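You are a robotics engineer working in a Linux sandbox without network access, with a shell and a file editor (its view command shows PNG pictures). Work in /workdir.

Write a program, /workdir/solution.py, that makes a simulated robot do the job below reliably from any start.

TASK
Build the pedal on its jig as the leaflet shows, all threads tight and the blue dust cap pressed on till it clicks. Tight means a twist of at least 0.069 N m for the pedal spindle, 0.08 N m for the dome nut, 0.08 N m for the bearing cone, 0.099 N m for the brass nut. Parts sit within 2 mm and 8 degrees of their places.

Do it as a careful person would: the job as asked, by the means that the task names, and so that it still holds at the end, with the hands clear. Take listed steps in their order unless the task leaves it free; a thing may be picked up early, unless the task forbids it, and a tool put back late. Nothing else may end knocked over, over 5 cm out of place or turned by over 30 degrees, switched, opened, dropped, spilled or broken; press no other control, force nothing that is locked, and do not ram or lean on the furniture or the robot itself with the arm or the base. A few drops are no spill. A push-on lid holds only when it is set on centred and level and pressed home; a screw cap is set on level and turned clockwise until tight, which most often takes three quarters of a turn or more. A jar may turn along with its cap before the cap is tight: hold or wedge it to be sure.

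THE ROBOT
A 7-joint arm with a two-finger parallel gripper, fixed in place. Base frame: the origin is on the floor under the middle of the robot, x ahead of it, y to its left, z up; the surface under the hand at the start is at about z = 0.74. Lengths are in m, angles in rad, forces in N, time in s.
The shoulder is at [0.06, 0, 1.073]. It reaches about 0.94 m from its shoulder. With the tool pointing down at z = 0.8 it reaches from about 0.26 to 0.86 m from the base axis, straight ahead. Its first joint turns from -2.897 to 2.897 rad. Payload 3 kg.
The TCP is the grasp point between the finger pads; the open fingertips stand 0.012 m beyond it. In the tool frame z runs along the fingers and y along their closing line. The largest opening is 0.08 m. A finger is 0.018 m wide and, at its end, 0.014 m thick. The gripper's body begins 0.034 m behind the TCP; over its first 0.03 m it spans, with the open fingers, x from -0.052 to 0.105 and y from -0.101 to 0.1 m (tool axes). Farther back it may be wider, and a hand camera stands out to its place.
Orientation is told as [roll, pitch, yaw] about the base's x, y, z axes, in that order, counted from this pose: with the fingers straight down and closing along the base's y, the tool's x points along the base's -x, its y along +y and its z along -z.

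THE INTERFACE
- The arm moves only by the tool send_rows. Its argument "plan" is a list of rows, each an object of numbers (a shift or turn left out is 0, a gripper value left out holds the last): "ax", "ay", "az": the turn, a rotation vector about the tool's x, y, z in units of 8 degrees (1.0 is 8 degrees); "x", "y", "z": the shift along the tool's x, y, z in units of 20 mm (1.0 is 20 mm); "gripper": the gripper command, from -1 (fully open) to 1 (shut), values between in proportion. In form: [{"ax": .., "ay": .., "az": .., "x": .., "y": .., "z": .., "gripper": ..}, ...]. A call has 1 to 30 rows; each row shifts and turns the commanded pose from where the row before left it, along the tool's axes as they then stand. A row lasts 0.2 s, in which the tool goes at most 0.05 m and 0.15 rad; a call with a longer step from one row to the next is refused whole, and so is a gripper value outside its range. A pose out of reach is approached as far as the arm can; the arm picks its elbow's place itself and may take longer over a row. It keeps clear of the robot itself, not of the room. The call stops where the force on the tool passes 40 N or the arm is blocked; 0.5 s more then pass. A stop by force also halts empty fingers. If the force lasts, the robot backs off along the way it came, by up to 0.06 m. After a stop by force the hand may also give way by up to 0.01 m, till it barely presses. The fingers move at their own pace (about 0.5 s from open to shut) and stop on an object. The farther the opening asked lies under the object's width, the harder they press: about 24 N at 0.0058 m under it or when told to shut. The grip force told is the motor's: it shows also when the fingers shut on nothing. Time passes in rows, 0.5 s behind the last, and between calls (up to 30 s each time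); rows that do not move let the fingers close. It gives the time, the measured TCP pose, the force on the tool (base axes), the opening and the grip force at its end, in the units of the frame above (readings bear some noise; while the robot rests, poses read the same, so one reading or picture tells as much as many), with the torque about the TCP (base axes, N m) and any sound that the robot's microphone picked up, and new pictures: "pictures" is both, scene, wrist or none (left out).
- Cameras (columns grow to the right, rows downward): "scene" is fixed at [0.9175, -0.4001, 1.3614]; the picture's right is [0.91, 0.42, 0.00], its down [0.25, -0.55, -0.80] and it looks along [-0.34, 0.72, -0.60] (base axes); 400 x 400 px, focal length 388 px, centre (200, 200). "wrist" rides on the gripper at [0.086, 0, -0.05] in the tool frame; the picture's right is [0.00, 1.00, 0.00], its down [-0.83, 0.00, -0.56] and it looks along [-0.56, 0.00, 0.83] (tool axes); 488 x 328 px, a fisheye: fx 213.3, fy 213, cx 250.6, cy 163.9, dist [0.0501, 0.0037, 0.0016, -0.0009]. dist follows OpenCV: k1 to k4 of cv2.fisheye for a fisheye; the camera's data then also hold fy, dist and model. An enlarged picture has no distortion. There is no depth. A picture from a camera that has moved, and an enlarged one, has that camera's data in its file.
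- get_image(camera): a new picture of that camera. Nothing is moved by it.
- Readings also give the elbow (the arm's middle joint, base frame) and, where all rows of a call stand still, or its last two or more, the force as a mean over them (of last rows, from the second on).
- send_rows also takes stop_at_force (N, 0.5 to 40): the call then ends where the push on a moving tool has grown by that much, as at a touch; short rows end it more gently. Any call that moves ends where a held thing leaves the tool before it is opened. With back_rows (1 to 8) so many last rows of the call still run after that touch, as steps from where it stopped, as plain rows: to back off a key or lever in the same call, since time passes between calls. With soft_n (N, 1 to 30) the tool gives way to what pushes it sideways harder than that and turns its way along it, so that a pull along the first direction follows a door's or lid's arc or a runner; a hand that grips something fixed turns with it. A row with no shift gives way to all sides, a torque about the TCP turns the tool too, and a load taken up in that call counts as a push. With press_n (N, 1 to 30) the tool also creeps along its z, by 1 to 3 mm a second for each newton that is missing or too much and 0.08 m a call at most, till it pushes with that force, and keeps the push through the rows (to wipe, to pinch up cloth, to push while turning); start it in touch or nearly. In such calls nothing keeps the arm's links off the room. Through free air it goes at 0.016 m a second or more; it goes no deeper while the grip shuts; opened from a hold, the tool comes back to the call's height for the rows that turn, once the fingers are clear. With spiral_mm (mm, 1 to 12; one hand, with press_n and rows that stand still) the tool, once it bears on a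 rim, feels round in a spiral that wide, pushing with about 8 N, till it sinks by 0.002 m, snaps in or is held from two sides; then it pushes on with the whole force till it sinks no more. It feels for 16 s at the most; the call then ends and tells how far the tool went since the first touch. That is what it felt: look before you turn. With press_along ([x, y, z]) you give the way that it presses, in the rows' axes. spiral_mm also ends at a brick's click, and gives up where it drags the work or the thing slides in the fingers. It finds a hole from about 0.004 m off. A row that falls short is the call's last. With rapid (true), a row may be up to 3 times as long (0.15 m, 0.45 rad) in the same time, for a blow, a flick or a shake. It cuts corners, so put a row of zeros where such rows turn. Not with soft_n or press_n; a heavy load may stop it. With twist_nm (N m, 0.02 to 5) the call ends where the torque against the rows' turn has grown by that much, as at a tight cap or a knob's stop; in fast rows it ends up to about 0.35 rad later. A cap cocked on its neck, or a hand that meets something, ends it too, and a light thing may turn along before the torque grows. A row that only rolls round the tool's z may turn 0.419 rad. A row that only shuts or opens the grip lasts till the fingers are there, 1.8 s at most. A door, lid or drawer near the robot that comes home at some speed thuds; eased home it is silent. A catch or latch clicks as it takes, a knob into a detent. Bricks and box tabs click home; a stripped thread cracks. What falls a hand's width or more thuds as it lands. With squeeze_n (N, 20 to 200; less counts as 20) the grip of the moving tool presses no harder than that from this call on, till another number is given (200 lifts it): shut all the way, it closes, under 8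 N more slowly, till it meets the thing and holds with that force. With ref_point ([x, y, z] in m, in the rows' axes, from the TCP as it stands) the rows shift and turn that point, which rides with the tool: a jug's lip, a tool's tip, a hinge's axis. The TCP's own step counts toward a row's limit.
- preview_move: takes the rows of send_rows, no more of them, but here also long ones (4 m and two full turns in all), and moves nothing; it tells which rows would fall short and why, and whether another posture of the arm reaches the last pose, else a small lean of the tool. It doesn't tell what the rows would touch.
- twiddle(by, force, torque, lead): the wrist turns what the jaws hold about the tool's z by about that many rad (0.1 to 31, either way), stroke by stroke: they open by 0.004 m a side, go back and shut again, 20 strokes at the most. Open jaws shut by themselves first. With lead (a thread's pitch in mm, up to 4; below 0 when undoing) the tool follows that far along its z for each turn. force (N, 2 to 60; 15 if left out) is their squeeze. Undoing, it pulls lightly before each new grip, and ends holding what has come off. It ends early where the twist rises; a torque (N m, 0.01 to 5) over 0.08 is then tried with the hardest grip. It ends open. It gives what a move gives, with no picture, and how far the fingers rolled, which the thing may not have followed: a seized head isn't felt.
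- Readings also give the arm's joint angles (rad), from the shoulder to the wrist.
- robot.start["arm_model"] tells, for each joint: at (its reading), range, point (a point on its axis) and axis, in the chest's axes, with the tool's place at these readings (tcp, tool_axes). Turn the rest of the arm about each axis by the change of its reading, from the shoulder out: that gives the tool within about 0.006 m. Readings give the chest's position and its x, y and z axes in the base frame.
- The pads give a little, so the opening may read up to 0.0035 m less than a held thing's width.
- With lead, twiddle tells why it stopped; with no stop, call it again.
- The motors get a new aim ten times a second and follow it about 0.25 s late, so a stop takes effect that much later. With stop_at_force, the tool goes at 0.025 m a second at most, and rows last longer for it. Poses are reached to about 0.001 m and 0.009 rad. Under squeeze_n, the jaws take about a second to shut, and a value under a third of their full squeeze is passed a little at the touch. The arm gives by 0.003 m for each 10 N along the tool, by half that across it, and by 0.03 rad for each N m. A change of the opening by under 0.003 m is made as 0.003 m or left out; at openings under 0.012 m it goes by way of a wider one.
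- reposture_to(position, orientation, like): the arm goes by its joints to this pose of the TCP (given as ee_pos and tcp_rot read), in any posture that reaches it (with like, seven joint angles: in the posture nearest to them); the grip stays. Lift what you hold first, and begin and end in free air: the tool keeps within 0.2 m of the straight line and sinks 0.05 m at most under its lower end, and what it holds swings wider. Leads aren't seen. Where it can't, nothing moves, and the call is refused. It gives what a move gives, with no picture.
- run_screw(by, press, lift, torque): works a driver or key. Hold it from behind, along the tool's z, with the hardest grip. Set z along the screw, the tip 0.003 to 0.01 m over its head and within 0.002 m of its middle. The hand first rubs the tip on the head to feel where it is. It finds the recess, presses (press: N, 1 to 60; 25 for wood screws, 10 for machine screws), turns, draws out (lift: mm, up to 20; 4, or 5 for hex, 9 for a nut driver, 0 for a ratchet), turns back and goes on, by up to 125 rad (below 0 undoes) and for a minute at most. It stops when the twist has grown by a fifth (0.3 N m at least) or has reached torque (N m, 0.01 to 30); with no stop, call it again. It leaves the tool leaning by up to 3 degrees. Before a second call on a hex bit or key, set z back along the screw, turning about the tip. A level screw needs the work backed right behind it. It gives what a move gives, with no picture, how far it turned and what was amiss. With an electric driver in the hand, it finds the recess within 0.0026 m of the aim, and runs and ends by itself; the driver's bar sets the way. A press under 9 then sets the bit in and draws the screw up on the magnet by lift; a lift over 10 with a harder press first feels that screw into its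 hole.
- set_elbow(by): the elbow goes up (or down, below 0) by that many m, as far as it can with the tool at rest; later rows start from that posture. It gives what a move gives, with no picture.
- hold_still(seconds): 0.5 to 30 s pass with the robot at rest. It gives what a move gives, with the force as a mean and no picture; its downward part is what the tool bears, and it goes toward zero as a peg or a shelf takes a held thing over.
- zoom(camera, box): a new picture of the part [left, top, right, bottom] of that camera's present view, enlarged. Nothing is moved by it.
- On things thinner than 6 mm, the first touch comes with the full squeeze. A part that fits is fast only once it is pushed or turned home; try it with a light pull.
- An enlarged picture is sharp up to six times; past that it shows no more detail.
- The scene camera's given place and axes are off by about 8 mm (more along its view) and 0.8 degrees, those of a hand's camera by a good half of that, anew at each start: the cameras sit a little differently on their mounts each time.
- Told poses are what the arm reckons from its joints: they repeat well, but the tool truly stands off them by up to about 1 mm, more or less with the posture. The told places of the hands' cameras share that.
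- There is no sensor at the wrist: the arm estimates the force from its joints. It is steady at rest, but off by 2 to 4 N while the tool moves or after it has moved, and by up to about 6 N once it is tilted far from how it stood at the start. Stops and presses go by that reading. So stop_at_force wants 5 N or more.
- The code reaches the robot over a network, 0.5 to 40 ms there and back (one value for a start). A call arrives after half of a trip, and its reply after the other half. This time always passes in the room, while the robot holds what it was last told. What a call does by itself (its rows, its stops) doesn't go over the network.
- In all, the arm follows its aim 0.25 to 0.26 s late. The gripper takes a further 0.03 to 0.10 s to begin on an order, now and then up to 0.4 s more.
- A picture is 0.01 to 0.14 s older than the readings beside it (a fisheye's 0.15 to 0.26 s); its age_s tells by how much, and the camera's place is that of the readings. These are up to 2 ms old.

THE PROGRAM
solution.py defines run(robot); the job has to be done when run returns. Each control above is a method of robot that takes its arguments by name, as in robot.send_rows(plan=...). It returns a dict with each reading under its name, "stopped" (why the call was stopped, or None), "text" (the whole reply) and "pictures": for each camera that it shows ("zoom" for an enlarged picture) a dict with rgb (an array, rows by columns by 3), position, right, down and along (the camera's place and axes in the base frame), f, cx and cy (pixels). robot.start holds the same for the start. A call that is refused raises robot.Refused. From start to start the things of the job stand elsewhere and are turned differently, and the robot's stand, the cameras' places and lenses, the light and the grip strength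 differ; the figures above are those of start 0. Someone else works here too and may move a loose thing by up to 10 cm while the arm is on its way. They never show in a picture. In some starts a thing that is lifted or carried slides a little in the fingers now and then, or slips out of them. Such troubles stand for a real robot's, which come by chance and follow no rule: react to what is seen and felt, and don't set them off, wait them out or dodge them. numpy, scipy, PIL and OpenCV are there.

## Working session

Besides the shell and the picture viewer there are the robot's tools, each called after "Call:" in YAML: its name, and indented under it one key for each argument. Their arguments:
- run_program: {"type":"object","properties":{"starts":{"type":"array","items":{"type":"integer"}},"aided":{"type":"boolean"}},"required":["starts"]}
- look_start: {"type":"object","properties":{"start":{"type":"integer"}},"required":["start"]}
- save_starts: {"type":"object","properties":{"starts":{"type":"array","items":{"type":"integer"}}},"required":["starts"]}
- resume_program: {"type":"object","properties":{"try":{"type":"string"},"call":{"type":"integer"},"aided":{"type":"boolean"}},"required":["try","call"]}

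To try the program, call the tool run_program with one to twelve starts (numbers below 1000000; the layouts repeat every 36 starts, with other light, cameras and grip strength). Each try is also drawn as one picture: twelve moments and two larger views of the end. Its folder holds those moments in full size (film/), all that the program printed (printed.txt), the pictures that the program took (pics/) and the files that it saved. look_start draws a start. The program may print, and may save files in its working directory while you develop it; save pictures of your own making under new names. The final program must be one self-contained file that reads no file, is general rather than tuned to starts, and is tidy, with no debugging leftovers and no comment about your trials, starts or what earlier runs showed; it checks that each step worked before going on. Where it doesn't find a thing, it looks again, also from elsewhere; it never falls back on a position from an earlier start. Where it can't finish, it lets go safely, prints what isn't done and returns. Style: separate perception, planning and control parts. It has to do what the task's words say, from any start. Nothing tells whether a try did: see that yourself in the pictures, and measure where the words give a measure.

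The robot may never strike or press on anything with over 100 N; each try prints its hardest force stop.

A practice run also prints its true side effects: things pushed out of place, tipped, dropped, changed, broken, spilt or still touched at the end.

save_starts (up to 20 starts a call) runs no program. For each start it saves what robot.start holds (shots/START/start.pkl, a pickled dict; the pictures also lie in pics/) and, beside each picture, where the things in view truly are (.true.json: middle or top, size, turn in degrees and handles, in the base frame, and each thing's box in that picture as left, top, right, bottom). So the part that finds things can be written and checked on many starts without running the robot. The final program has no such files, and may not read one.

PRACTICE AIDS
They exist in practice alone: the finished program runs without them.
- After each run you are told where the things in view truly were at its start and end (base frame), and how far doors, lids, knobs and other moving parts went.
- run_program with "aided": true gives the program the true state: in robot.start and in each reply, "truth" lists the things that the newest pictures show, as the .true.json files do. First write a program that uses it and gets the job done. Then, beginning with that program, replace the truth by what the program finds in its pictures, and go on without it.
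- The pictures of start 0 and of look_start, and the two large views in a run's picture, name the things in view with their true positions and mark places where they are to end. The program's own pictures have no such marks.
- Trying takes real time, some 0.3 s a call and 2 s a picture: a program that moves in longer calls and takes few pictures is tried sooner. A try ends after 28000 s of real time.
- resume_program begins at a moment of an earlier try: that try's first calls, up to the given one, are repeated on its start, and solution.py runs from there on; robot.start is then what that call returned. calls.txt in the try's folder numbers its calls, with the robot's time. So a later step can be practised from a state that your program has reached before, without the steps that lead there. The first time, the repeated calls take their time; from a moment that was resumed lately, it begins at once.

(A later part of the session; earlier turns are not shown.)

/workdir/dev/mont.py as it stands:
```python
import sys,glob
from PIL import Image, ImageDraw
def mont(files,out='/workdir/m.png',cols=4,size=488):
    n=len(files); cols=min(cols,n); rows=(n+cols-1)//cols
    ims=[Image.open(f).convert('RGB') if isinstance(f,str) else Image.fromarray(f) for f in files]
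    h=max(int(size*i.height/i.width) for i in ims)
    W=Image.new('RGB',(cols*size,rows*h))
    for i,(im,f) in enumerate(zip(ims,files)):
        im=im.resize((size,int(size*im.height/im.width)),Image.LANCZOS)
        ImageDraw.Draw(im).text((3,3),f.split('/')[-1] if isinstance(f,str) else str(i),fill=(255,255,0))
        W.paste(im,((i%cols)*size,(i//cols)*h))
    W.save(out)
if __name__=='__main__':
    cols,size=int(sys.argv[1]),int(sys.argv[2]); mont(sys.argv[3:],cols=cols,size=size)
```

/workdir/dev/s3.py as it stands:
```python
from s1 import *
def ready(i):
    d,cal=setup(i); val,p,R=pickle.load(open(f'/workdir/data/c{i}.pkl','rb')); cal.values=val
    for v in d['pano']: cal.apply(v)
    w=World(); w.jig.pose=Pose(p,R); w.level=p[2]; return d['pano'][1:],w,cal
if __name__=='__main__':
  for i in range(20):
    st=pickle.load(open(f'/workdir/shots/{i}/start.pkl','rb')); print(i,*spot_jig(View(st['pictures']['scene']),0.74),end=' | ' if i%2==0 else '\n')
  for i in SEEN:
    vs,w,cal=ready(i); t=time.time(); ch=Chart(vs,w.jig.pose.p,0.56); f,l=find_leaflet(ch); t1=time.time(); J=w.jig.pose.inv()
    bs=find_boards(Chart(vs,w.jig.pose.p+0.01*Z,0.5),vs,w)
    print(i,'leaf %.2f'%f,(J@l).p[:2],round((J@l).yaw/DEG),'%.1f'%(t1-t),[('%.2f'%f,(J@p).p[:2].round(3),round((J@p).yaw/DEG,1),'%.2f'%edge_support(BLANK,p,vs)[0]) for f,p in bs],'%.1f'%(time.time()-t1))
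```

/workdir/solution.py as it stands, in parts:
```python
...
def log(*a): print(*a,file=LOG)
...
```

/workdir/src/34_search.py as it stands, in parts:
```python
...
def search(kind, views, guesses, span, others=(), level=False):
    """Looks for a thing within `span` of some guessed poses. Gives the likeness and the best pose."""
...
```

```bash
cd /workdir && cat src/14_kinds.py src/16_steps.py src/20_world.py
```

```text
UNSEEN, WOOD, BOARD, METAL, BLACK, TEAL, BLUE, RED, AMBER, BRASS = range(10)


@dataclass(eq=False)
class Kind:
    """What there is to know about a sort of thing in order to find it and to take it."""

    shape: Shape
    colour: int
    period: int = 0         # degrees about its axis after which it looks the same; 0 if it is round
    rests: tuple = ()       # directions, other than its axis, that point up when it lies still
    pinches: tuple = ()     # closing line, width and contact points (mm) of each way to grip it; best first
    reversible: bool = False    # whether it works either way up
    squeeze: float = 200    # the hardest grip that it may get (N)
    soft: bool = False      # whether shut jaws would squash it
    give: float = 0         # the share of its width that it loses in a grip
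    keyed: bool = False     # whether its holder sets its heading
    makeshifts: tuple = ()  # further pinches for when it has fallen between other things
    marks: Shape = None     # of a part whose outline stays the same when it is turned over: what does change

    def orientations(self, step, ups=None):
        """Its attitudes on a level surface, about `step` apart."""
        for up in ups or (Z, *self.rests):
            on_end = abs(up[2]) == 1
            period = self.period * DEG if on_end else 2 * math.pi
            for share in steps(period, step)[1:]:
                yield rot(share * period * Z) @ turn_onto(up, Z)

    @property
    def slender(self):
        """Whether it is too thin to be stood on its end."""
        size = self.shape.high - self.shape.low
        return size.min() < 0.22 * size[2]

    def turns(self):
        """The turns about its axis that leave it looking the same."""
        return [Pose(R=rot(angle * DEG * Z)) for angle in range(0, 360, self.period or 15)]

    def twins(self):
        """The same with its reversals."""
        return self.turns + [pose.turned(math.pi * X, self.shape.centre) for pose in self.turns if self.reversible]

    def nearest_twin(self, pose, like):
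        """Of the poses that look the same as `pose`, the one nearest to `like`."""
        pose = min((pose @ twin for twin in self.twins), key=lambda twin: twin.gap(like)[1])
        return pose if self.period else Pose(pose.p, turn_onto(like.R[:, 2], pose.R[:, 2]) @ like.R)

    def nearest_rest(self, up):
        """The direction nearest to `up` (its own axes) that points up in one of its rests."""
        turns = [twin.R for twin in self.twins] + [rot(heading(up) * Z)] * (not self.period)
        return max((R @ unit(rest) for rest in (Z, *self.rests) for R in turns), key=lambda rest: rest @ up)


KINDS = {
    'spindle': Kind(spindle_shape(), BLACK, 0, [(1, 0, -0.09)], [(X, 10.8, [(0, 0, 96), (0, 0, 70)])],
                    makeshifts=[(X, 10.8, [(0, 0, 56), (0, 0, 83), (0, 0, 42)]), (X, 14, [(0, 0, 4)]),
                                (X, 7.7, [(0, 0, 117)])]),
    'seal': Kind(ring_shape(14.1, 10.1, 0, 4.5).done(), RED, 0, [], [(X, 28.2, [(0, 0, 2.6)])], True, 20, True),
    'cage': Kind(cage_shape(), BOARD, 0, [], [(X, 21.6, [(0, 0, 2.5)])], True, 20),
    'rod plate': Kind(rod_plate_shape(), METAL, 180, [(0, 0.98, -0.18), (0.98, 0, -0.19)],
                      [(X, 65.8, [(0, 0, 68), (0, 0, 50), (0, 0, 30)]), (Y, 5.8, [(30, 0, 66), (30, 0, 40)])]),
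    'barrel': Kind(barrel_shape(), METAL, 0, [X], [(X, 17, [(0, 0, 61), (0, 0, 45)])], True,
                   makeshifts=[(X, 17, [(0, 0, 35), (0, 0, 68)]), (Z, 70, [(0, 0, 35)])]),
    'block': Kind(block_shape(), BLACK, 360, [-Z, X, -X, Y, -Y],
                  [(Y, 25.4, [(3, 0, 60), (3, 0, 48), (3, 0, 35), (3, 0, 12)]),
                   (X, 28.7, [(3.35, 0, 60), (3.35, 0, 45), (3.35, 0, 15)]), (Z, 69.8, [(3, 0, 34.9)])],
                  give=0.028, marks=block_shape(marks_only=True)),
    'reflector': Kind(Shape().prism(box(3.8, 15.9), 0, 57.9).done(), AMBER, 180, [X],
                      [(X, 3.7, [(0, 0, 53.5)]), (Y, 15.6, [(0, 0, 55), (0, 0, 42), (1.9, 0, 46)]),
                       (X, 3.7, [(0, 5, 54.5)])], True, 20, keyed=True,
                      makeshifts=[(Y, 15.6, [(1.9, 0, 35), (1.9, 0, 55)]), (Z, 57.9, [(1.9, 0, 28.95)])]),
    'cup plate': Kind(cup_plate_shape(), METAL, 180, [-Z], [(Y, 34, [(0, 0, 2)]), (Y, 28.2, [(32, 0, 2)])],
                      makeshifts=[(Y, 33.5, [(6, 0, 2)]), (Y, 28.2, [(22, 0, 2), (41, 0, 2)])]),
    'dome nut': Kind(dome_nut_shape(), METAL, 60, [-Z, X], [(X, 11, [(0, 0, 5.5)]), (Y, 12.7, [(0, 0, 5)])],
                     makeshifts=[(Z, 12, [(0, 0, 6)])]),
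    'cone': Kind(cone_shape(), BLACK, 60, [-Z, (0.96, 0, -0.29)], [(X, 15, [(0, 0, 9.5)]), (Y, 19.5, [(0, 0, 4)])],
                 makeshifts=[(Z, 12, [(0, 0, 6)])]),
    'washer': Kind(ring_shape(9, 4.8, 0, 2).done(), METAL, 0, [], [(X, 18, [(0, 0, 2)])], True, 20),
    'brass nut': Kind(Shape(1.0).prism(hexagon(13), 0, 7).circle(4.1, 7).circle(4.1, 0).done(), BRASS, 60,
                      [X], [(X, 13, [(0, 0, 5)]), (Y, 15, [(0, 0, 3.5)])], True,
                      makeshifts=[(Z, 7, [(0, 0, 3.5)])]),
    'cap': Kind(Shape().lathe([(15.5, 0), (15.5, 24.1), (12, 28.1)]).circle(14.05, 0).done(), BLUE, 0,
                [-Z, X], [(X, 31, [(0, 0, 19), (0, 0, 13), (0, 0, 7)])], squeeze=20, soft=True,
                makeshifts=[(Z, 28.1, [(0, 0, 14)])]),
}
JIG = Kind(jig_shape(), TEAL, 360)
LEAFLET = Kind(leaflet_shape(), METAL, 360)

# What each board carries when it is stocked: the part and the place of its foot (mm).
STOCK = ([('seal', -61, -94, 24), ('cage', -1, -94, 22), ('cage', 59, -94, 22), ('cup plate', -1, -42, 24),
          ('barrel', 39, 82, 10), ('spindle', -46, 82, 12), ('rod plate', -1, 17, 17.5)],
         [('washer', 0, -40, 22), ('cone', -58, -40, 20), ('brass nut', 58, -40, 20), ('cap', 58, 20, 10),
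          ('reflector', -57.5, 20.5, 10), ('reflector', 0.5, 20.5, 10), ('block', -48, 84, 10), ('block', 38, 83, 10),
          ('dome nut', -30, -93, 18), ('dome nut', 30, -93, 18)])
BOARDS = (Kind(board_shape([((-61, -94), (12, 24), (9, 28)), ((-1, -94), (9, 22), (5.2, 25)),
                            ((59, -94), (9, 22), (5.2, 25)), ((-1, -42), (9, 24), (4.5, 28)),
                            ((-1, 17), (10, 22), (4.8, 28)), ((39, 82), (5, 30)), ((-46, 82), (12, 31))]), BOARD),
          Kind(board_shape([((0, -40), (7.5, 22), (3.4, 24)), ((-58, -40), (5.3, 20), (3.3, 30)),
                            ((58, -40), (5.3, 20), (3.3, 26)), ((58, 20), (12, 17)),
                            ((-30, -93), (4.5, 18), (2.2, 23)), ((30, -93), (4.5, 18), (2.2, 23)),
                            ((-48, 84), (2.8, 25)), ((38, 83), (2.8, 25))], holders=[(-57.5, 20.5), (0.5, 20.5)]), BOARD))
BLANK = board_shape([])

TIPS = 12 * MM      # how far the fingers reach beyond the TCP
FINGERS = {side: finger_shape(side) for side in (1, -1)}
PALM = Shape().solid(box(56, 202), -100, box(50, 202), -34).done(halo=0)
HAND = hand_shape()
CAMERA_MOUNT = Pose(np.array([87.55, 0.61, -51.0]) * MM, rot([-0.46816, -0.46731, 1.51953]))



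@dataclass(frozen=True)
class Thread:
    """How a part is screwed on. Heights are in mm."""

    pitch: float
    torque: float       # well above the least that counts as tight (N m)
    bites: float        # height of its foot above the bench where the thread begins to hold it up
    grip: float         # height of the TCP above its foot while it is turned
    lowest: float = 0   # height above the bench under which the turning fingers would meet other parts

    def level(self, foot):
        """The TCP's height for turning the part with its foot at that height."""
        return max(foot + self.grip, self.lowest)


@dataclass(frozen=True)
class Step:
    """A step of the leaflet. Heights are those of the part's foot above the bench, in mm."""

    part: str
    mate: int           # the step whose part it goes onto; None for the jig
    x: float            # its place along the mate's x axis
    turn: float         # degrees between its x axis and the mate's
    entry: float        # where it meets the mate
    release: float      # from where down it may be let go
    seat: float
    thread: Thread = None
    snaps: bool = False
    deepest: float = None   # for a part that would tip the pedal if it were pushed in farther
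    swivel: float = 0       # degrees by which its mate can turn on its own seat
    sway: float = 1         # how far the mate's mouth is apt to lie off its place along the mate's x axis
    lean: float = 0         # of the hand, in degrees, so that it passes the spindle
    better: 'Step' = None   # another way to do the step, taken where there is room for it

    @property
    def rocks(self):
        """Whether the mate belongs to the pedal's body, which has play on the spindle."""
        return self.mate not in (None, 0)


DOME_THREAD = Thread(1.0, 0.13, 145.5, 13.5, 156.5)
STEPS = (
    Step('spindle', None, 0, 0, 46.3, 43, 34.4, Thread(1.2, 0.12, 41.2, 100)),
    Step('seal', 0, 0, 0, 163.3, 135, 55.7, better=Step('seal', 0, 0, 0, 163.3, 58, 55.7, lean=60)),
    Step('cage', 0, 0, 0, 163.3, 135, 61.1),
    Step('rod plate', 0, 0, 0, 159, 64, 60.3),
    Step('barrel', 0, 0, 0, 163.3, 110, 67.4),
    Step('block', 3, 30, 0, 146.1, 108, 67.2, sway=0.15),
    Step('block', 3, -30, 180, 146.1, 108, 67.2, sway=0.15),
    Step('reflector', 5, 13.35, 0, 137, 130, 77, deepest=128, swivel=8),
    Step('reflector', 6, 13.35, 0, 137, 130, 77, deepest=128, swivel=8),
    Step('cup plate', 0, 0, 0, 163.3, 139.5, 137),
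    Step('dome nut', 9, 30, 0, 146.1, 147.2, 139.3, DOME_THREAD),
    Step('dome nut', 9, -30, 0, 146.1, 147.2, 139.3, DOME_THREAD),
    Step('cage', 0, 0, 0, 163.3, 153, 140.2),
    Step('cone', 0, 0, 0, 163.3, 157, 142.6, Thread(1.0, 0.13, 149.5, 18.5)),
    Step('washer', 0, 0, 0, 163.3, 160, 154.5),
    Step('brass nut', 0, 0, 0, 163.3, 163.8, 156.4, Thread(1.0, 0.16, 162.4, 14.5)),
    Step('cap', 0, 0, 0, 163.3, 147, 139.5, snaps=True),
)
SWEEP = 110 * DEG   # of one stroke on a thread, centred where the jaws close across the pedal

DECK = 10 * MM      # the thickness of the boards and of the jig's base


class Thing:
    """Something on the bench. It has no pose while its place is unknown."""

    def __init__(self, name, kind, pose=None, deck=None, home=None):
        self.name, self.kind, self.shape, self.pose = name, kind, kind.shape, pose
        self.deck = deck    # half the length and width of a flat top that things can stand on
        self.home = home    # the board that has a peg for it, and its place there

    @property
    def centre(self):
        return self.pose(self.shape.centre)

    def uprightness(self, pose):
        """1 if it is the right way up in that pose, 0 if it lies and -1 if it is upside down."""
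        return abs(pose.R[2, 2]) if self.kind.reversible else pose.R[2, 2]


class World:
    """What the robot knows of the bench."""

    def __init__(self):
        self.level = 0.74
        self.jig = Thing('jig', JIG, deck=(0.056, 0.037))
        self.leaflet = Thing('leaflet', LEAFLET)
        self.boards = [Thing('board', kind, deck=(0.087, 0.117)) for kind in BOARDS]
        self.clutter = []
        self.built = []         # the parts of the steps that are done
        self.mirages = []       # kinds and places of parts that a near look did not bear out
        self.table = None       # the corners of the table's top
        self.parts = [Thing(name, KINDS[name], home=(board, np.array(place) * MM))
                      for board, stock in zip(self.boards, STOCK) for name, *place in stock]

    def known(self, without=()):
        things = [self.jig, self.leaflet] + self.boards + self.clutter + self.parts
        return [thing for thing in things if thing.pose is not None and thing not in without]

    def bodies(self, without=()):
        return [(thing.shape, thing.pose) for thing in self.known(without)]

    def floor(self, points):
        """Height of the table, board or jig base under each point."""
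        heights = np.full(np.shape(points)[:-1], self.level)
        for thing in [self.jig] + self.boards:
            if thing.pose is not None:
                local = (points - thing.pose.p) @ thing.pose.R
                heights[(np.abs(local[..., :2]) < thing.deck).all(-1)] = self.level + DECK
        return heights

    def wall_distance(self, point):
        """How far a point lies short of the wall, which is taken to begin a little way behind the leaflet."""
        return math.inf if self.jig.pose is None else 0.46 - self.jig.pose.inv()(point)[1]

    def taken(self, part, pose):
        """Whether another part fills the room that this one would take in that pose."""
        core = pose(part.shape.core)
        return any(np.mean(other.shape.distance(other.pose.inv()(core)) < 0) > 0.6
                   for other in self.parts if other is not part and other.pose is not None)

    def covered(self, part, pose):
        """Whether another part would keep this one from being lifted straight up from that pose."""
        middle = pose(part.shape.centre)
        overhead = [(shape, other) for shape, other in self.bodies([part]) if other(shape.hull)[:, 2].min() > middle[2]]
        return hidden_from(middle + 10 * Z, pose(part.shape.core), overhead).any()

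    def letdowns(self, part, pose):
        """How often such a part was looked for in vain near that pose."""
        centre = pose(part.shape.centre)
        return sum(kind is part.kind and np.linalg.norm(place - centre) < 0.012 for kind, place in self.mirages)

    def bears(self, part, pose):
        """Whether the part could lie there, on the table or on something that stands on it."""
        corners = pose(part.shape.hull)
        on_table = cv2.pointPolygonTest(np.float32(self.table[:, :2]), pose(part.shape.centre)[:2], True) > -6 * MM
        return on_table and -6 * MM < (corners[:, 2] - self.floor(corners)).min() < 6 * MM

    def loose(self):
        return [part for part in self.parts if part not in self.built]

    def strays(self):
        return [part for part in self.loose() if part.pose is not None and not self.on_peg(part)]

    def fixed(self):
        return [self.jig, self.leaflet] + self.boards + self.built

    def part_for(self, step):
        return next(part for part in self.loose() if part.name == step.part)

    def peg(self, part):
        board, place = part.home
        return board.pose @ Pose(place)

    def on_peg(self, part, within=8 * MM):
        return part.pose is not None and np.linalg.norm(self.peg(part)(part.shape.centre) - part.centre) < within

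    def mate(self, step):
        return self.jig if step.mate is None else self.built[step.mate]

    def seat(self, step, height=None):
        """The pose of a step's part in line with its mate's mouth, at its seat or another height (mm)."""
        mate = self.mate(step).pose
        mouth = mate([step.x * MM, 0, self.level + step.entry * MM - mate.p[2]])
        height = step.seat if height is None else height
        yaw = mate.yaw if self.mate(step).kind.period else self.jig.pose.yaw
        return upright([*mouth[:2], self.level + height * MM], yaw + step.turn * DEG)

    def move_mate(self, step, entry):
        """Notes that the step's entry has been seen at that pose, if its mate is one that can move."""
        if step.rocks:
            mate = self.mate(step)
            mate.pose = entry @ self.seat(step, step.entry).inv() @ mate.pose

    def nominal(self, step):
        """The seat of a step's part if nothing had any play."""
        mate = self.jig.pose if step.mate is None else self.nominal(STEPS[step.mate])
        return upright([*mate(step.x * MM * X)[:2], self.level + step.seat * MM], mate.yaw + step.turn * DEG)

    def height(self, pose):
        """Of a pose above the bench, in mm."""
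        return (pose.p[2] - self.level) / MM

    def in_line(self, part, step, below):
        """Whether the part stands in line with its seat, with its foot under that height."""
        if part.pose is None:
            return False
        off = np.linalg.norm((part.centre - self.nominal(step)(part.shape.centre))[:2])
        return (off < (4.5 if step.x or step.thread else 2.5) * MM and part.pose.tilt < (15 if step.thread else 8) * DEG
                and step.seat - 2 < self.height(part.pose) < below)

    def support(self, part, point):
        """The height of what a part would rest on at that point: a peg of its kind, or the floor."""
        pegs = [self.peg(other).p for other in self.parts if other.kind is part.kind]
        return next((peg[2] for peg in pegs if np.linalg.norm((peg - point)[:2]) < 6 * MM), self.floor(point))

    def settled(self, part, pose, sight=Z):
        """The nearest pose along a line of sight in which the part rests flat on something, or None."""
        centre = pose(part.shape.centre)
        R = turn_onto(pose.R @ part.kind.nearest_rest(pose.R[2]), Z) @ pose.R
        if part.kind.keyed and self.on_peg(part):
            R = self.peg(part).R
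        pose = Pose(centre - R @ part.shape.centre, R)
        lowest = pose(part.shape.hull)[:, 2].min()
        for reach in sorted(np.arange(-24, 25, 2) * MM, key=abs):
            height = self.support(part, centre + reach * sight / sight[2])
            if abs(lowest + reach - height) < 1.1 * MM:
                return pose.shifted((height - lowest) * sight / sight[2])
        return None

    def toppled(self, part):
        """The pose of a part that has been let go, once it has tipped over its lowest corner to the nearest rest."""
        pose, corners = part.pose, part.pose(part.shape.hull)
        turn = rotvec(turn_onto(pose.R @ part.kind.nearest_rest(pose.R[2]), Z))
        return self.settled(part, pose.turned(turn, corners[corners[:, 2].argmin()])) or pose
```

```bash
cd /workdir && python3 - <<'E'
import glob,re
for f in sorted(glob.glob('runs/03[3-9]*/log.txt')+glob.glob('runs/040*/log.txt')):
    cur=None; out=[]
    for l in open(f):
        m=re.search(r'== STEP (\d+)',l)
        if m: cur=[int(m.group(1)),0]; out.append(cur)
        if '* twiddle' in l and cur: cur[1]+=1
    print(f[5:-8],' '.join('%d:%d'%tuple(c) for c in out if c[1]))
E
cd dev && python3 mont.py 4 400 ../runs/040_start264/o02[6-9]* ../runs/040_start264/o030*; sed -n 14,36p ../runs/040_start270/log.txt | cut -c1-200;  sed -n 38,62p ../runs/039_start229/log.txt | cut -c1-200
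```

```text
033_start109 0:5 10:3 11:3 13:3 15:3
033_start110 0:4 10:3
033_start111 0:5 10:4 11:5 13:4 15:3
033_start112 0:6
033_start115 0:3
033_start120 0:3 10:2 11:4 13:3 15:2
033_start122 0:5
033_start127 0:4 10:4 11:5 13:4 15:3
033_start78 0:6
033_start80 0:5 10:4 11:4 13:3 15:4
033_start81 0:5 10:4 11:7 13:3 15:4
033_start88 0:6 10:5
034_start124 
034_start148 
034_start151 
036_start78 
037_start78 
038_start180 0:3 10:4 11:4 13:4 15:4
038_start182 0:4
038_start184 0:4 10:4 11:4 13:4 15:4
038_start185 0:5 10:2 11:2 13:2 15:2
038_start186 0:5 10:2 11:1 13:3 15:2
038_start187 0:8 10:4
038_start189 
038_start190 0:4 10:1 11:3 13:3 15:2
038_start194 0:7
038_start195 0:6 10:3 11:4 13:3 15:3
038_start196 0:4 10:3 11:3 13:3 15:3
038_start199 0:4 10:4 11:4 13:3 15:4
039_start216 0:5 10:2 11:3 13:4 15:4
039_start218 0:4 10:3 11:1 13:4 15:3
039_start219 0:3 10:1 11:3 13:3 15:2
039_start220 0:4 10:4 11:4 13:3 15:4
039_start221 0:12 10:3 11:6 13:4 15:4
039_start223 0:5
039_start224 0:5 10:3 11:5 13:4 15:4
039_start225 0:4 10:3 11:3 13:3 15:2
039_start227 0:5 10:4 11:3 13:2 15:4
039_start229 0:1 10:1 11:3 13:4 15:3
039_start230 0:4 10:2 11:4 13:3 15:4
039_start234 0:6 10:3 11:3 13:3 15:3
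040_start252 0:4
040_start253 0:4
040_start254 0:5 10:3 11:4 13:14 13:14 13:14 13:14 13:14 13:14 13:14
040_start255 0:5 10:4 11:2 13:4 15:4
040_start259 0:4 10:3 11:3 13:3 15:2
040_start262 0:3 10:1 11:3 13:3
040_start264 0:14
040_start267 0:2
040_start268 0:4
040_start269 
040_start270 0:5
040_start271 0:4 10:2 11:1 13:14 13:14 13:14 13:14 13:14 13:14 13:14
 106  86  plan transfer dome nut NONE 0.8s
 106  86  plan transfer dome nut c1.3 w11 pad[0 8] pick f158 l0 o17 > f100 l0 z0 o21 3.1s
 106  86 awkward []
 106  86 == STEP 0 spindle real 239 cpu 32
 118  89  look #7 spindle s0.86 flat (-240.9 14.7 12.0 y-10.9 t0.2) moved 0.5 0.7s
 118  89  plan fitting spindle c1.1 w11 pad[0 4] pick f135 l0 o21 > f-125 l0 z41 o21 0.3s
 124  92  conf #8 s0.86 alone 0.80/315 flat (-240.8 14.9 11.7 y-135.0 t0.1) d [ 0.   0.1 -0.3]
 128  96  align 4 [ 0.1  0.2 -2.1] 0.3deg
 135 100  took o10.5/10.8 F22 off [0.3 0.  0.8]
 141 104  hold #9 s0.72 d [ 0.01  0.02 -0.06] [ 0.4  0.1 -0. ] o10.5
 141 104  seat #10 s0.88 (-0.0 -0.2 46.3 y-0.1 t0.0) was (-0.0 0.0 46.3 y0.0 t0.0)
 146 108  align 4 [ 0.2 -0.  -2. ] 0.2deg
 147 109   * send_rows z142.4 F [-2.0, 0.3, -0.8] o10.5 stopped in row 6: TOUCH
 147 109  lower short 3.1 [-2.0, 0.3, -0.8] [-0.63  0.51  0.31  1.9  -0.22  0.78 -2.72]
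 151 110  release (1.1 -0.3 41.2 y-144.7 t0.7)
 165 118  line #11 spindle s0.82 (-0.1 0.0 41.2 y-0.0 t0.1) exp 40.8 0.7s
 172 124  align 5 [ 0.7 -0.5  0.3] 0.4deg
 175 126   * send_rows z141.5 F [0.4, -1.1, -1.0] o10.5 stopped in row 1: the force on the tool passed its limit at 40 N (the readings are from after the stop); the c
 175 126 TROUBLE stopped in row 1: the force on the tool passed its limit at 40 N (the readings are from after the stop); the commanded pose is now the measured one o10.5 F22.7
 176 127 == STEP 0 spindle real 307 cpu 37
 179 130  align 2 [-0.3  0.3 -0.2] 0.3deg
 201 137   * send_rows z139.5 F [-0.4, -1.2, -0.8] o20.8 stopped in row 1: the force on the tool passed its limit at 40 N (the readings are from after the stop); the c
 201 137 TROUBLE stopped in row 1: the force on the tool passed its limit at 40 N (the readings are from after the stop); the commanded pose is now the measured one o20.8 F0.9
 248 153  took o10.7/10.8 F21 off [-0.   0.  -0.2]
 256 159  hold #16 s0.71 d [ 0.23 -0.03  0.32] [-0.  0.  0.] o10.6
 256 159  seat #17 s0.75 (-0.1 0.0 46.3 y-0.1 t0.0) was (0.0 -0.0 46.3 y0.0 t0.0)
 259 161  align 2 [-0.   0.1  0.1] 0.3deg
 261 162   * send_rows z142.3 F [-2.5, -0.6, 0.6] o10.6 stopped in row 6: TOUCH
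 261 162  lower short 3.0 [-2.5, -0.6, 0.6] [ 0.68  0.58  0.    1.74  0.    0.82 -2.63]
 265 163  release (0.1 -0.2 41.3 y-144.9 t0.1)
 279 172  line #18 spindle s0.82 (-0.1 -0.0 41.1 y0.0 t0.1) exp 40.8 0.6s
 288 176  align 2 [ 0.3 -0.2 -1.4] 0.2deg
 303 181   * send_rows z141.9 F [-2.6, -2.1, 2.8] o10.6 stopped in row 1: the force on the tool passed its limit at 40 N (the readings are from after the stop); the c
 303 181 TROUBLE stopped in row 1: the force on the tool passed its limit at 40 N (the readings are from after the stop); the commanded pose is now the measured one o10.6 F21.4
 304 182 == STEP 0 spindle real 525 cpu 77
 311 187  align 2 [-0.   0.1 -0. ] 0.2deg
 339 196   * send_rows z137.9 F [-0.6, 0.3, -0.4] o10.6 stopped in row 1: the force on the tool passed its limit at 40 N (the readings are from after the stop); the c
 339 196 TROUBLE stopped in row 1: the force on the tool passed its limit at 40 N (the readings are from after the stop); the commanded pose is now the measured one o10.6 F20.6
 340 197 == STEP 0 spindle real 558 cpu 77
 344 200  align 2 [ 0.1 -0.1  0.3] 0.2deg
 380 212  line #19 spindle s0.71 (-0.1 -0.1 34.1 y-0.0 t0.1) exp 37.5 0.3s
 391 214   * twiddle z133.7 F [-2.5, -0.7, -1.3] o18.8 fingers rolled: 0.017 | strokes: 2 | stopped: the twist at the wrist rose to the torque asked for
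 402 221  line #20 spindle s0.77 (-0.1 -0.0 34.1 y0.0 t0.1) exp 34.4 0.7s
 402 221 == STEP 1 seal real 612 cpu 79
 407 224  look #21 seal s0.93 flat (-283.0 -108.0 24.2 y-5.5 t0.1) moved 0.6 0.6s
 407 224  plan fitting seal c10.0 w28 pad[-4  8] pick f-165 l-50 o38 > f-180 l-50 z58 o34 2.6s
 415 227  conf #22 s0.92 alone 0.85/188 flat (-283.1 -108.0 24.3 y-75.0 t0.0) d [-0.1  0.1  0.1]
 419 231  align 4 [ 0.2 -0.5 -0.1] 0.2deg
```

View /workdir/m.png

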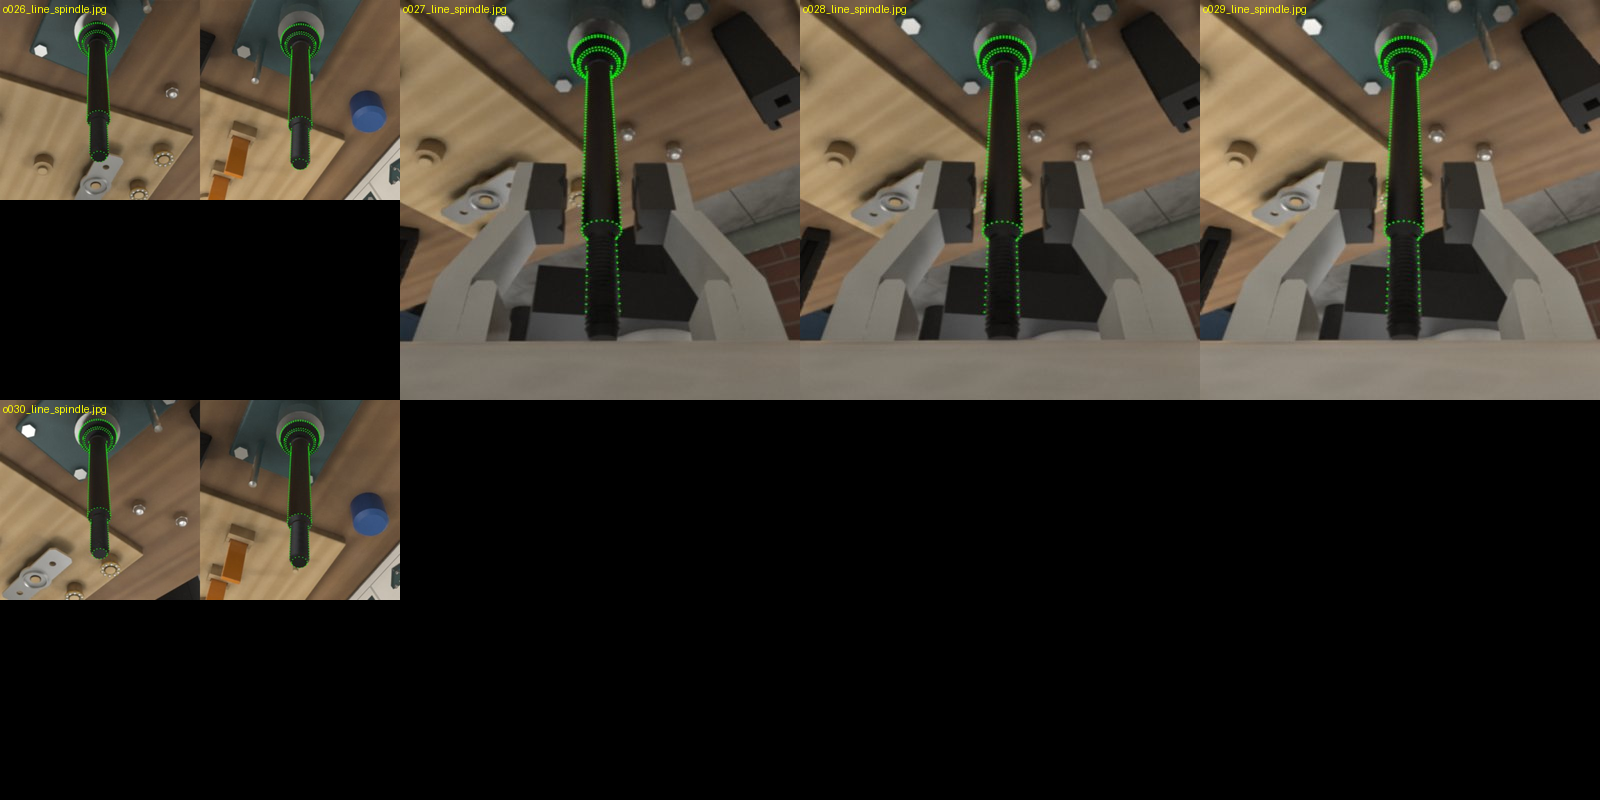

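```bash
cd /workdir && ls runs/040_start270 | grep -v "^o[0-9]" ; grep -rH -i "hardest" runs/03[3-9]*/*.txt runs/040*/*.txt | cut -c1-200 | head -20; cat runs/040_start270/printed.txt | tail -5; sed -n 120,140p runs/040_start270/calls.txt | cut -c1-260
```

```text
calls.txt
cases.pkl
film
film.png
log.txt
pics
printed.txt
s0.pkl
s1.pkl
s2.pkl
s3.pkl
s4.pkl
solution.py
runs/037_start78/printed.txt:stops so far: 1, the hardest at 40 N
runs/038_start187/log.txt:  97  63   * send_rows z324.5 F [-1.0, 1.6, -2.3] o79.7 the forearm leant on something, up to 47 N | hardest press of base, trunk or arm so far: 45 N | stopped in row 14: the
runs/038_start187/log.txt: 205 131   * send_rows z125.1 F [0.4, 0.0, 0.2] o80.0 out of reach, approached as far as the arm can: row 14 (row 14: the arm would meet the robot's body; short by  | hardest
runs/038_start187/log.txt: 384 242   * send_rows z337.8 F [0.3, 0.7, -0.7] o80.0 the forearm leant on something, up to 88 N | hardest press of base, trunk or arm so far: 88 N | stopped in row 16: the 
runs/038_start187/log.txt: 386 243   * send_rows z351.8 F [-1.3, 1.1, -0.4] o80.0 the forearm leant on something, up to 28 N | hardest press of base, trunk or arm so far: 88 N | stopped in row 2: the 
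runs/038_start187/log.txt:1019 737   * send_rows z142.7 F [-2.3, 0.4, -1.0] o10.5 hardest press of base, trunk or arm so far: 88 N | stopped in row 6: TOUCH
runs/038_start187/log.txt:1106 772   * twiddle z135.2 F [-1.3, -1.2, 0.1] o18.9 hardest press of base, trunk or arm so far: 88 N | fingers rolled: 1.92 | strokes: 2
runs/038_start187/log.txt:1116 774   * twiddle z135.2 F [-1.6, -0.9, 0.3] o18.9 hardest press of base, trunk or arm so far: 88 N | fingers rolled: 1.92 | strokes: 2
runs/038_start187/log.txt:1127 776   * twiddle z134.3 F [-1.5, 0.3, 0.2] o18.9 hardest press of base, trunk or arm so far: 88 N | fingers rolled: 1.92 | strokes: 2
runs/038_start187/log.txt:1138 778   * twiddle z135.2 F [-1.6, 0.0, -0.7] o18.6 hardest press of base, trunk or arm so far: 88 N | fingers rolled: 1.92 | strokes: 2
runs/038_start187/log.txt:1149 780   * twiddle z135.0 F [-0.7, -0.1, 0.5] o18.6 hardest press of base, trunk or arm so far: 88 N | fingers rolled: 1.92 | strokes: 2
runs/038_start187/log.txt:1160 782   * twiddle z134.8 F [-1.0, -0.9, -1.7] o18.6 hardest press of base, trunk or arm so far: 88 N | fingers rolled: 1.92 | strokes: 2
runs/038_start187/log.txt:1179 784   * twiddle z134.9 F [-0.5, 0.9, 0.0] o18.6 hardest press of base, trunk or arm so far: 88 N | fingers rolled: 1.92 | strokes: 3
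runs/038_start187/log.txt:1195 786   * twiddle z135.2 F [-0.7, 0.4, -0.5] o18.6 hardest press of base, trunk or arm so far: 88 N | fingers rolled: 0.559 | strokes: 2 | stopped: the twist at the wrist 
runs/038_start187/log.txt:1908 1227   * twiddle z155.9 F [-2.1, -1.4, -0.9] o18.3 hardest press of base, trunk or arm so far: 88 N | fingers rolled: 1.92 | strokes: 2
runs/038_start187/log.txt:1918 1229   * twiddle z156.8 F [-1.2, -0.9, -1.5] o18.3 hardest press of base, trunk or arm so far: 88 N | fingers rolled: 1.92 | strokes: 2
runs/038_start187/log.txt:1929 1231   * twiddle z156.7 F [-0.4, -0.6, 0.0] o18.3 hardest press of base, trunk or arm so far: 88 N | fingers rolled: 1.92 | strokes: 2
runs/038_start187/log.txt:1947 1233   * twiddle z156.3 F [-1.6, -1.4, -0.9] o17.4 hardest press of base, trunk or arm so far: 88 N | fingers rolled: 1.274 | strokes: 2 | stopped: the twist at the wris
Stopped: the barrel is not in its seat.
Not done: barrel, block, block, reflector, reflector, cup plate, dome nut, dome nut, cage, cone, washer, brass nut, cap.
120 168.6 s send_rows
121 169.6 s hold_still
122 170.3 s send_rows
123 171.3 s hold_still
124 172.0 s send_rows
125 174.9 s send_rows
126 175.7 s send_rows
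127 176.6 s send_rows
128 177.9 s send_rows
129 178.7 s send_rows
130 179.7 s hold_still
131 182.6 s send_rows
132 186.1 s send_rows
133 189.8 s send_rows
134 193.3 s send_rows
135 196.8 s send_rows
136 200.3 s send_rows
137 201.1 s send_rows
138 201.8 s send_rows
139 203.2 s send_rows
140 203.9 s send_rows
```

```bash
cd /workdir/dev; ls -t | head -40; grep -l "sweep" *.py; cat s4.py | head -30; cat ed.py; awk 'length>120 {print FILENAME": "FNR": "length}' ../src/*.py
```

```text
d4.py
trace.py
d2.py
d3.py
d1.py
v1.py
e5.py
e4.py
h5.py
e3.py
h4.py
e2.py
h3.py
h2.py
h1.py
st.py
w2.py
w1.py
__pycache__
e1.py
r5.py
t21.py
t20.py
r4.py
r3.py
r2.py
r1.py
q18.py
q17.py
q16.py
show.py
regcmp.py
reg.py
lib.py
q15.py
q14.py
q13.py
q12.py
q11.py
q10.py
p.py
q6.py
trace.py
from s3 import *
NAME={'red seal ring':'seal','ball cage':'cage','pedal barrel':'barrel','rubber block':'block','amber reflector':'reflector','cone washer':'washer','pedal spindle':'spindle','bearing cone':'cone','blue dust cap':'cap'}
def err(i,part,pose):
    c=pose(part.shape.centre); T=[t for t in truth(i) if NAME.get(t['name'],t['name'])==part.name]
    if not T: return 'none'
    t=min(T,key=lambda t:np.linalg.norm(c-t['centre'])); return '%s tilt %d/%d'%(np.round((c-t['centre'])*1e3).astype(int),pose.tilt/DEG,t['tilt'])
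def fixtures(i):
    vs,w,cal=ready(i); ch=Chart(vs,w.jig.pose.p,0.56); w.table=ch.table(); w.leaflet.pose=find_leaflet(ch,vs); assert find_boards(w,vs); return vs,w,cal
if __name__=='__main__':
  res={}
  for i in SEEN:
    vs,w,cal=fixtures(i); t=time.time(); line=[]
    for k,p in enumerate(w.parts):
        b,at=p.home; G=[b.pose@Pose(at,R) for R in attitudes(p.kind,[Z])]
        s,pose=search(p.kind,vs,G,3*MM,w.bodies([b])); loc=b.pose.inv()@pose
        res.setdefault((k,p.name),[]).append((s,*((loc(p.shape.centre)-p.shape.centre)*1e3),loc.tilt/DEG,wrap(loc.yaw/DEG,p.kind.period or 1)))
    print(i,'%.1f'%(time.time()-t),end='; ')
  print()
  for k,l in res.items():
    l=np.array(l); print(k,np.round(l[:,0],2),np.round(np.median(l[:,1:],0),1),np.round(l[:,1:].std(0),1))
def loadw(i):
    vs,w,cal=fixtures(i)
    for t,x in zip([w.jig,w.leaflet]+w.boards+w.parts,pickle.load(open(f'/workdir/data/w{i}.pkl','rb'))): t.pose=Pose(*x) if x else None
    find_clutter(w,vs); return vs,w,cal
def sub(f,a,b):
    f='/workdir/'+(f if '/' in f else 'src/'+f+'.py'); s=open(f).read(); assert s.count(a)==1,(f,a,s.count(a)); open(f,'w').write(s.replace(a,b))
def swap(f,start,end,new):
    f='/workdir/'+(f if '/' in f else 'src/'+f+'.py'); s=open(f).read(); assert s.count(start)==1,(f,start,s.count(start)); a=s.index(start); b=s.index(end,a+1) if end else len(s); open(f,'w').write(s[:a]+new+s[b:])
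../src/14_kinds.py: 104: 122
../src/36_bench.py: 57: 122
../src/40_kin.py: 85: 122
../src/40_kin.py: 95: 121
../src/42_space.py: 104: 122
../src/44_grasp.py: 249: 121
../src/44_grasp.py: 269: 121
../src/44_grasp.py: 344: 124
../src/44_grasp.py: 386: 122
../src/44_grasp.py: 404: 122
../src/44_grasp.py: 416: 122
../src/44_grasp.py: 434: 127
../src/44_grasp.py: 445: 123
../src/44_grasp.py: 467: 124
```

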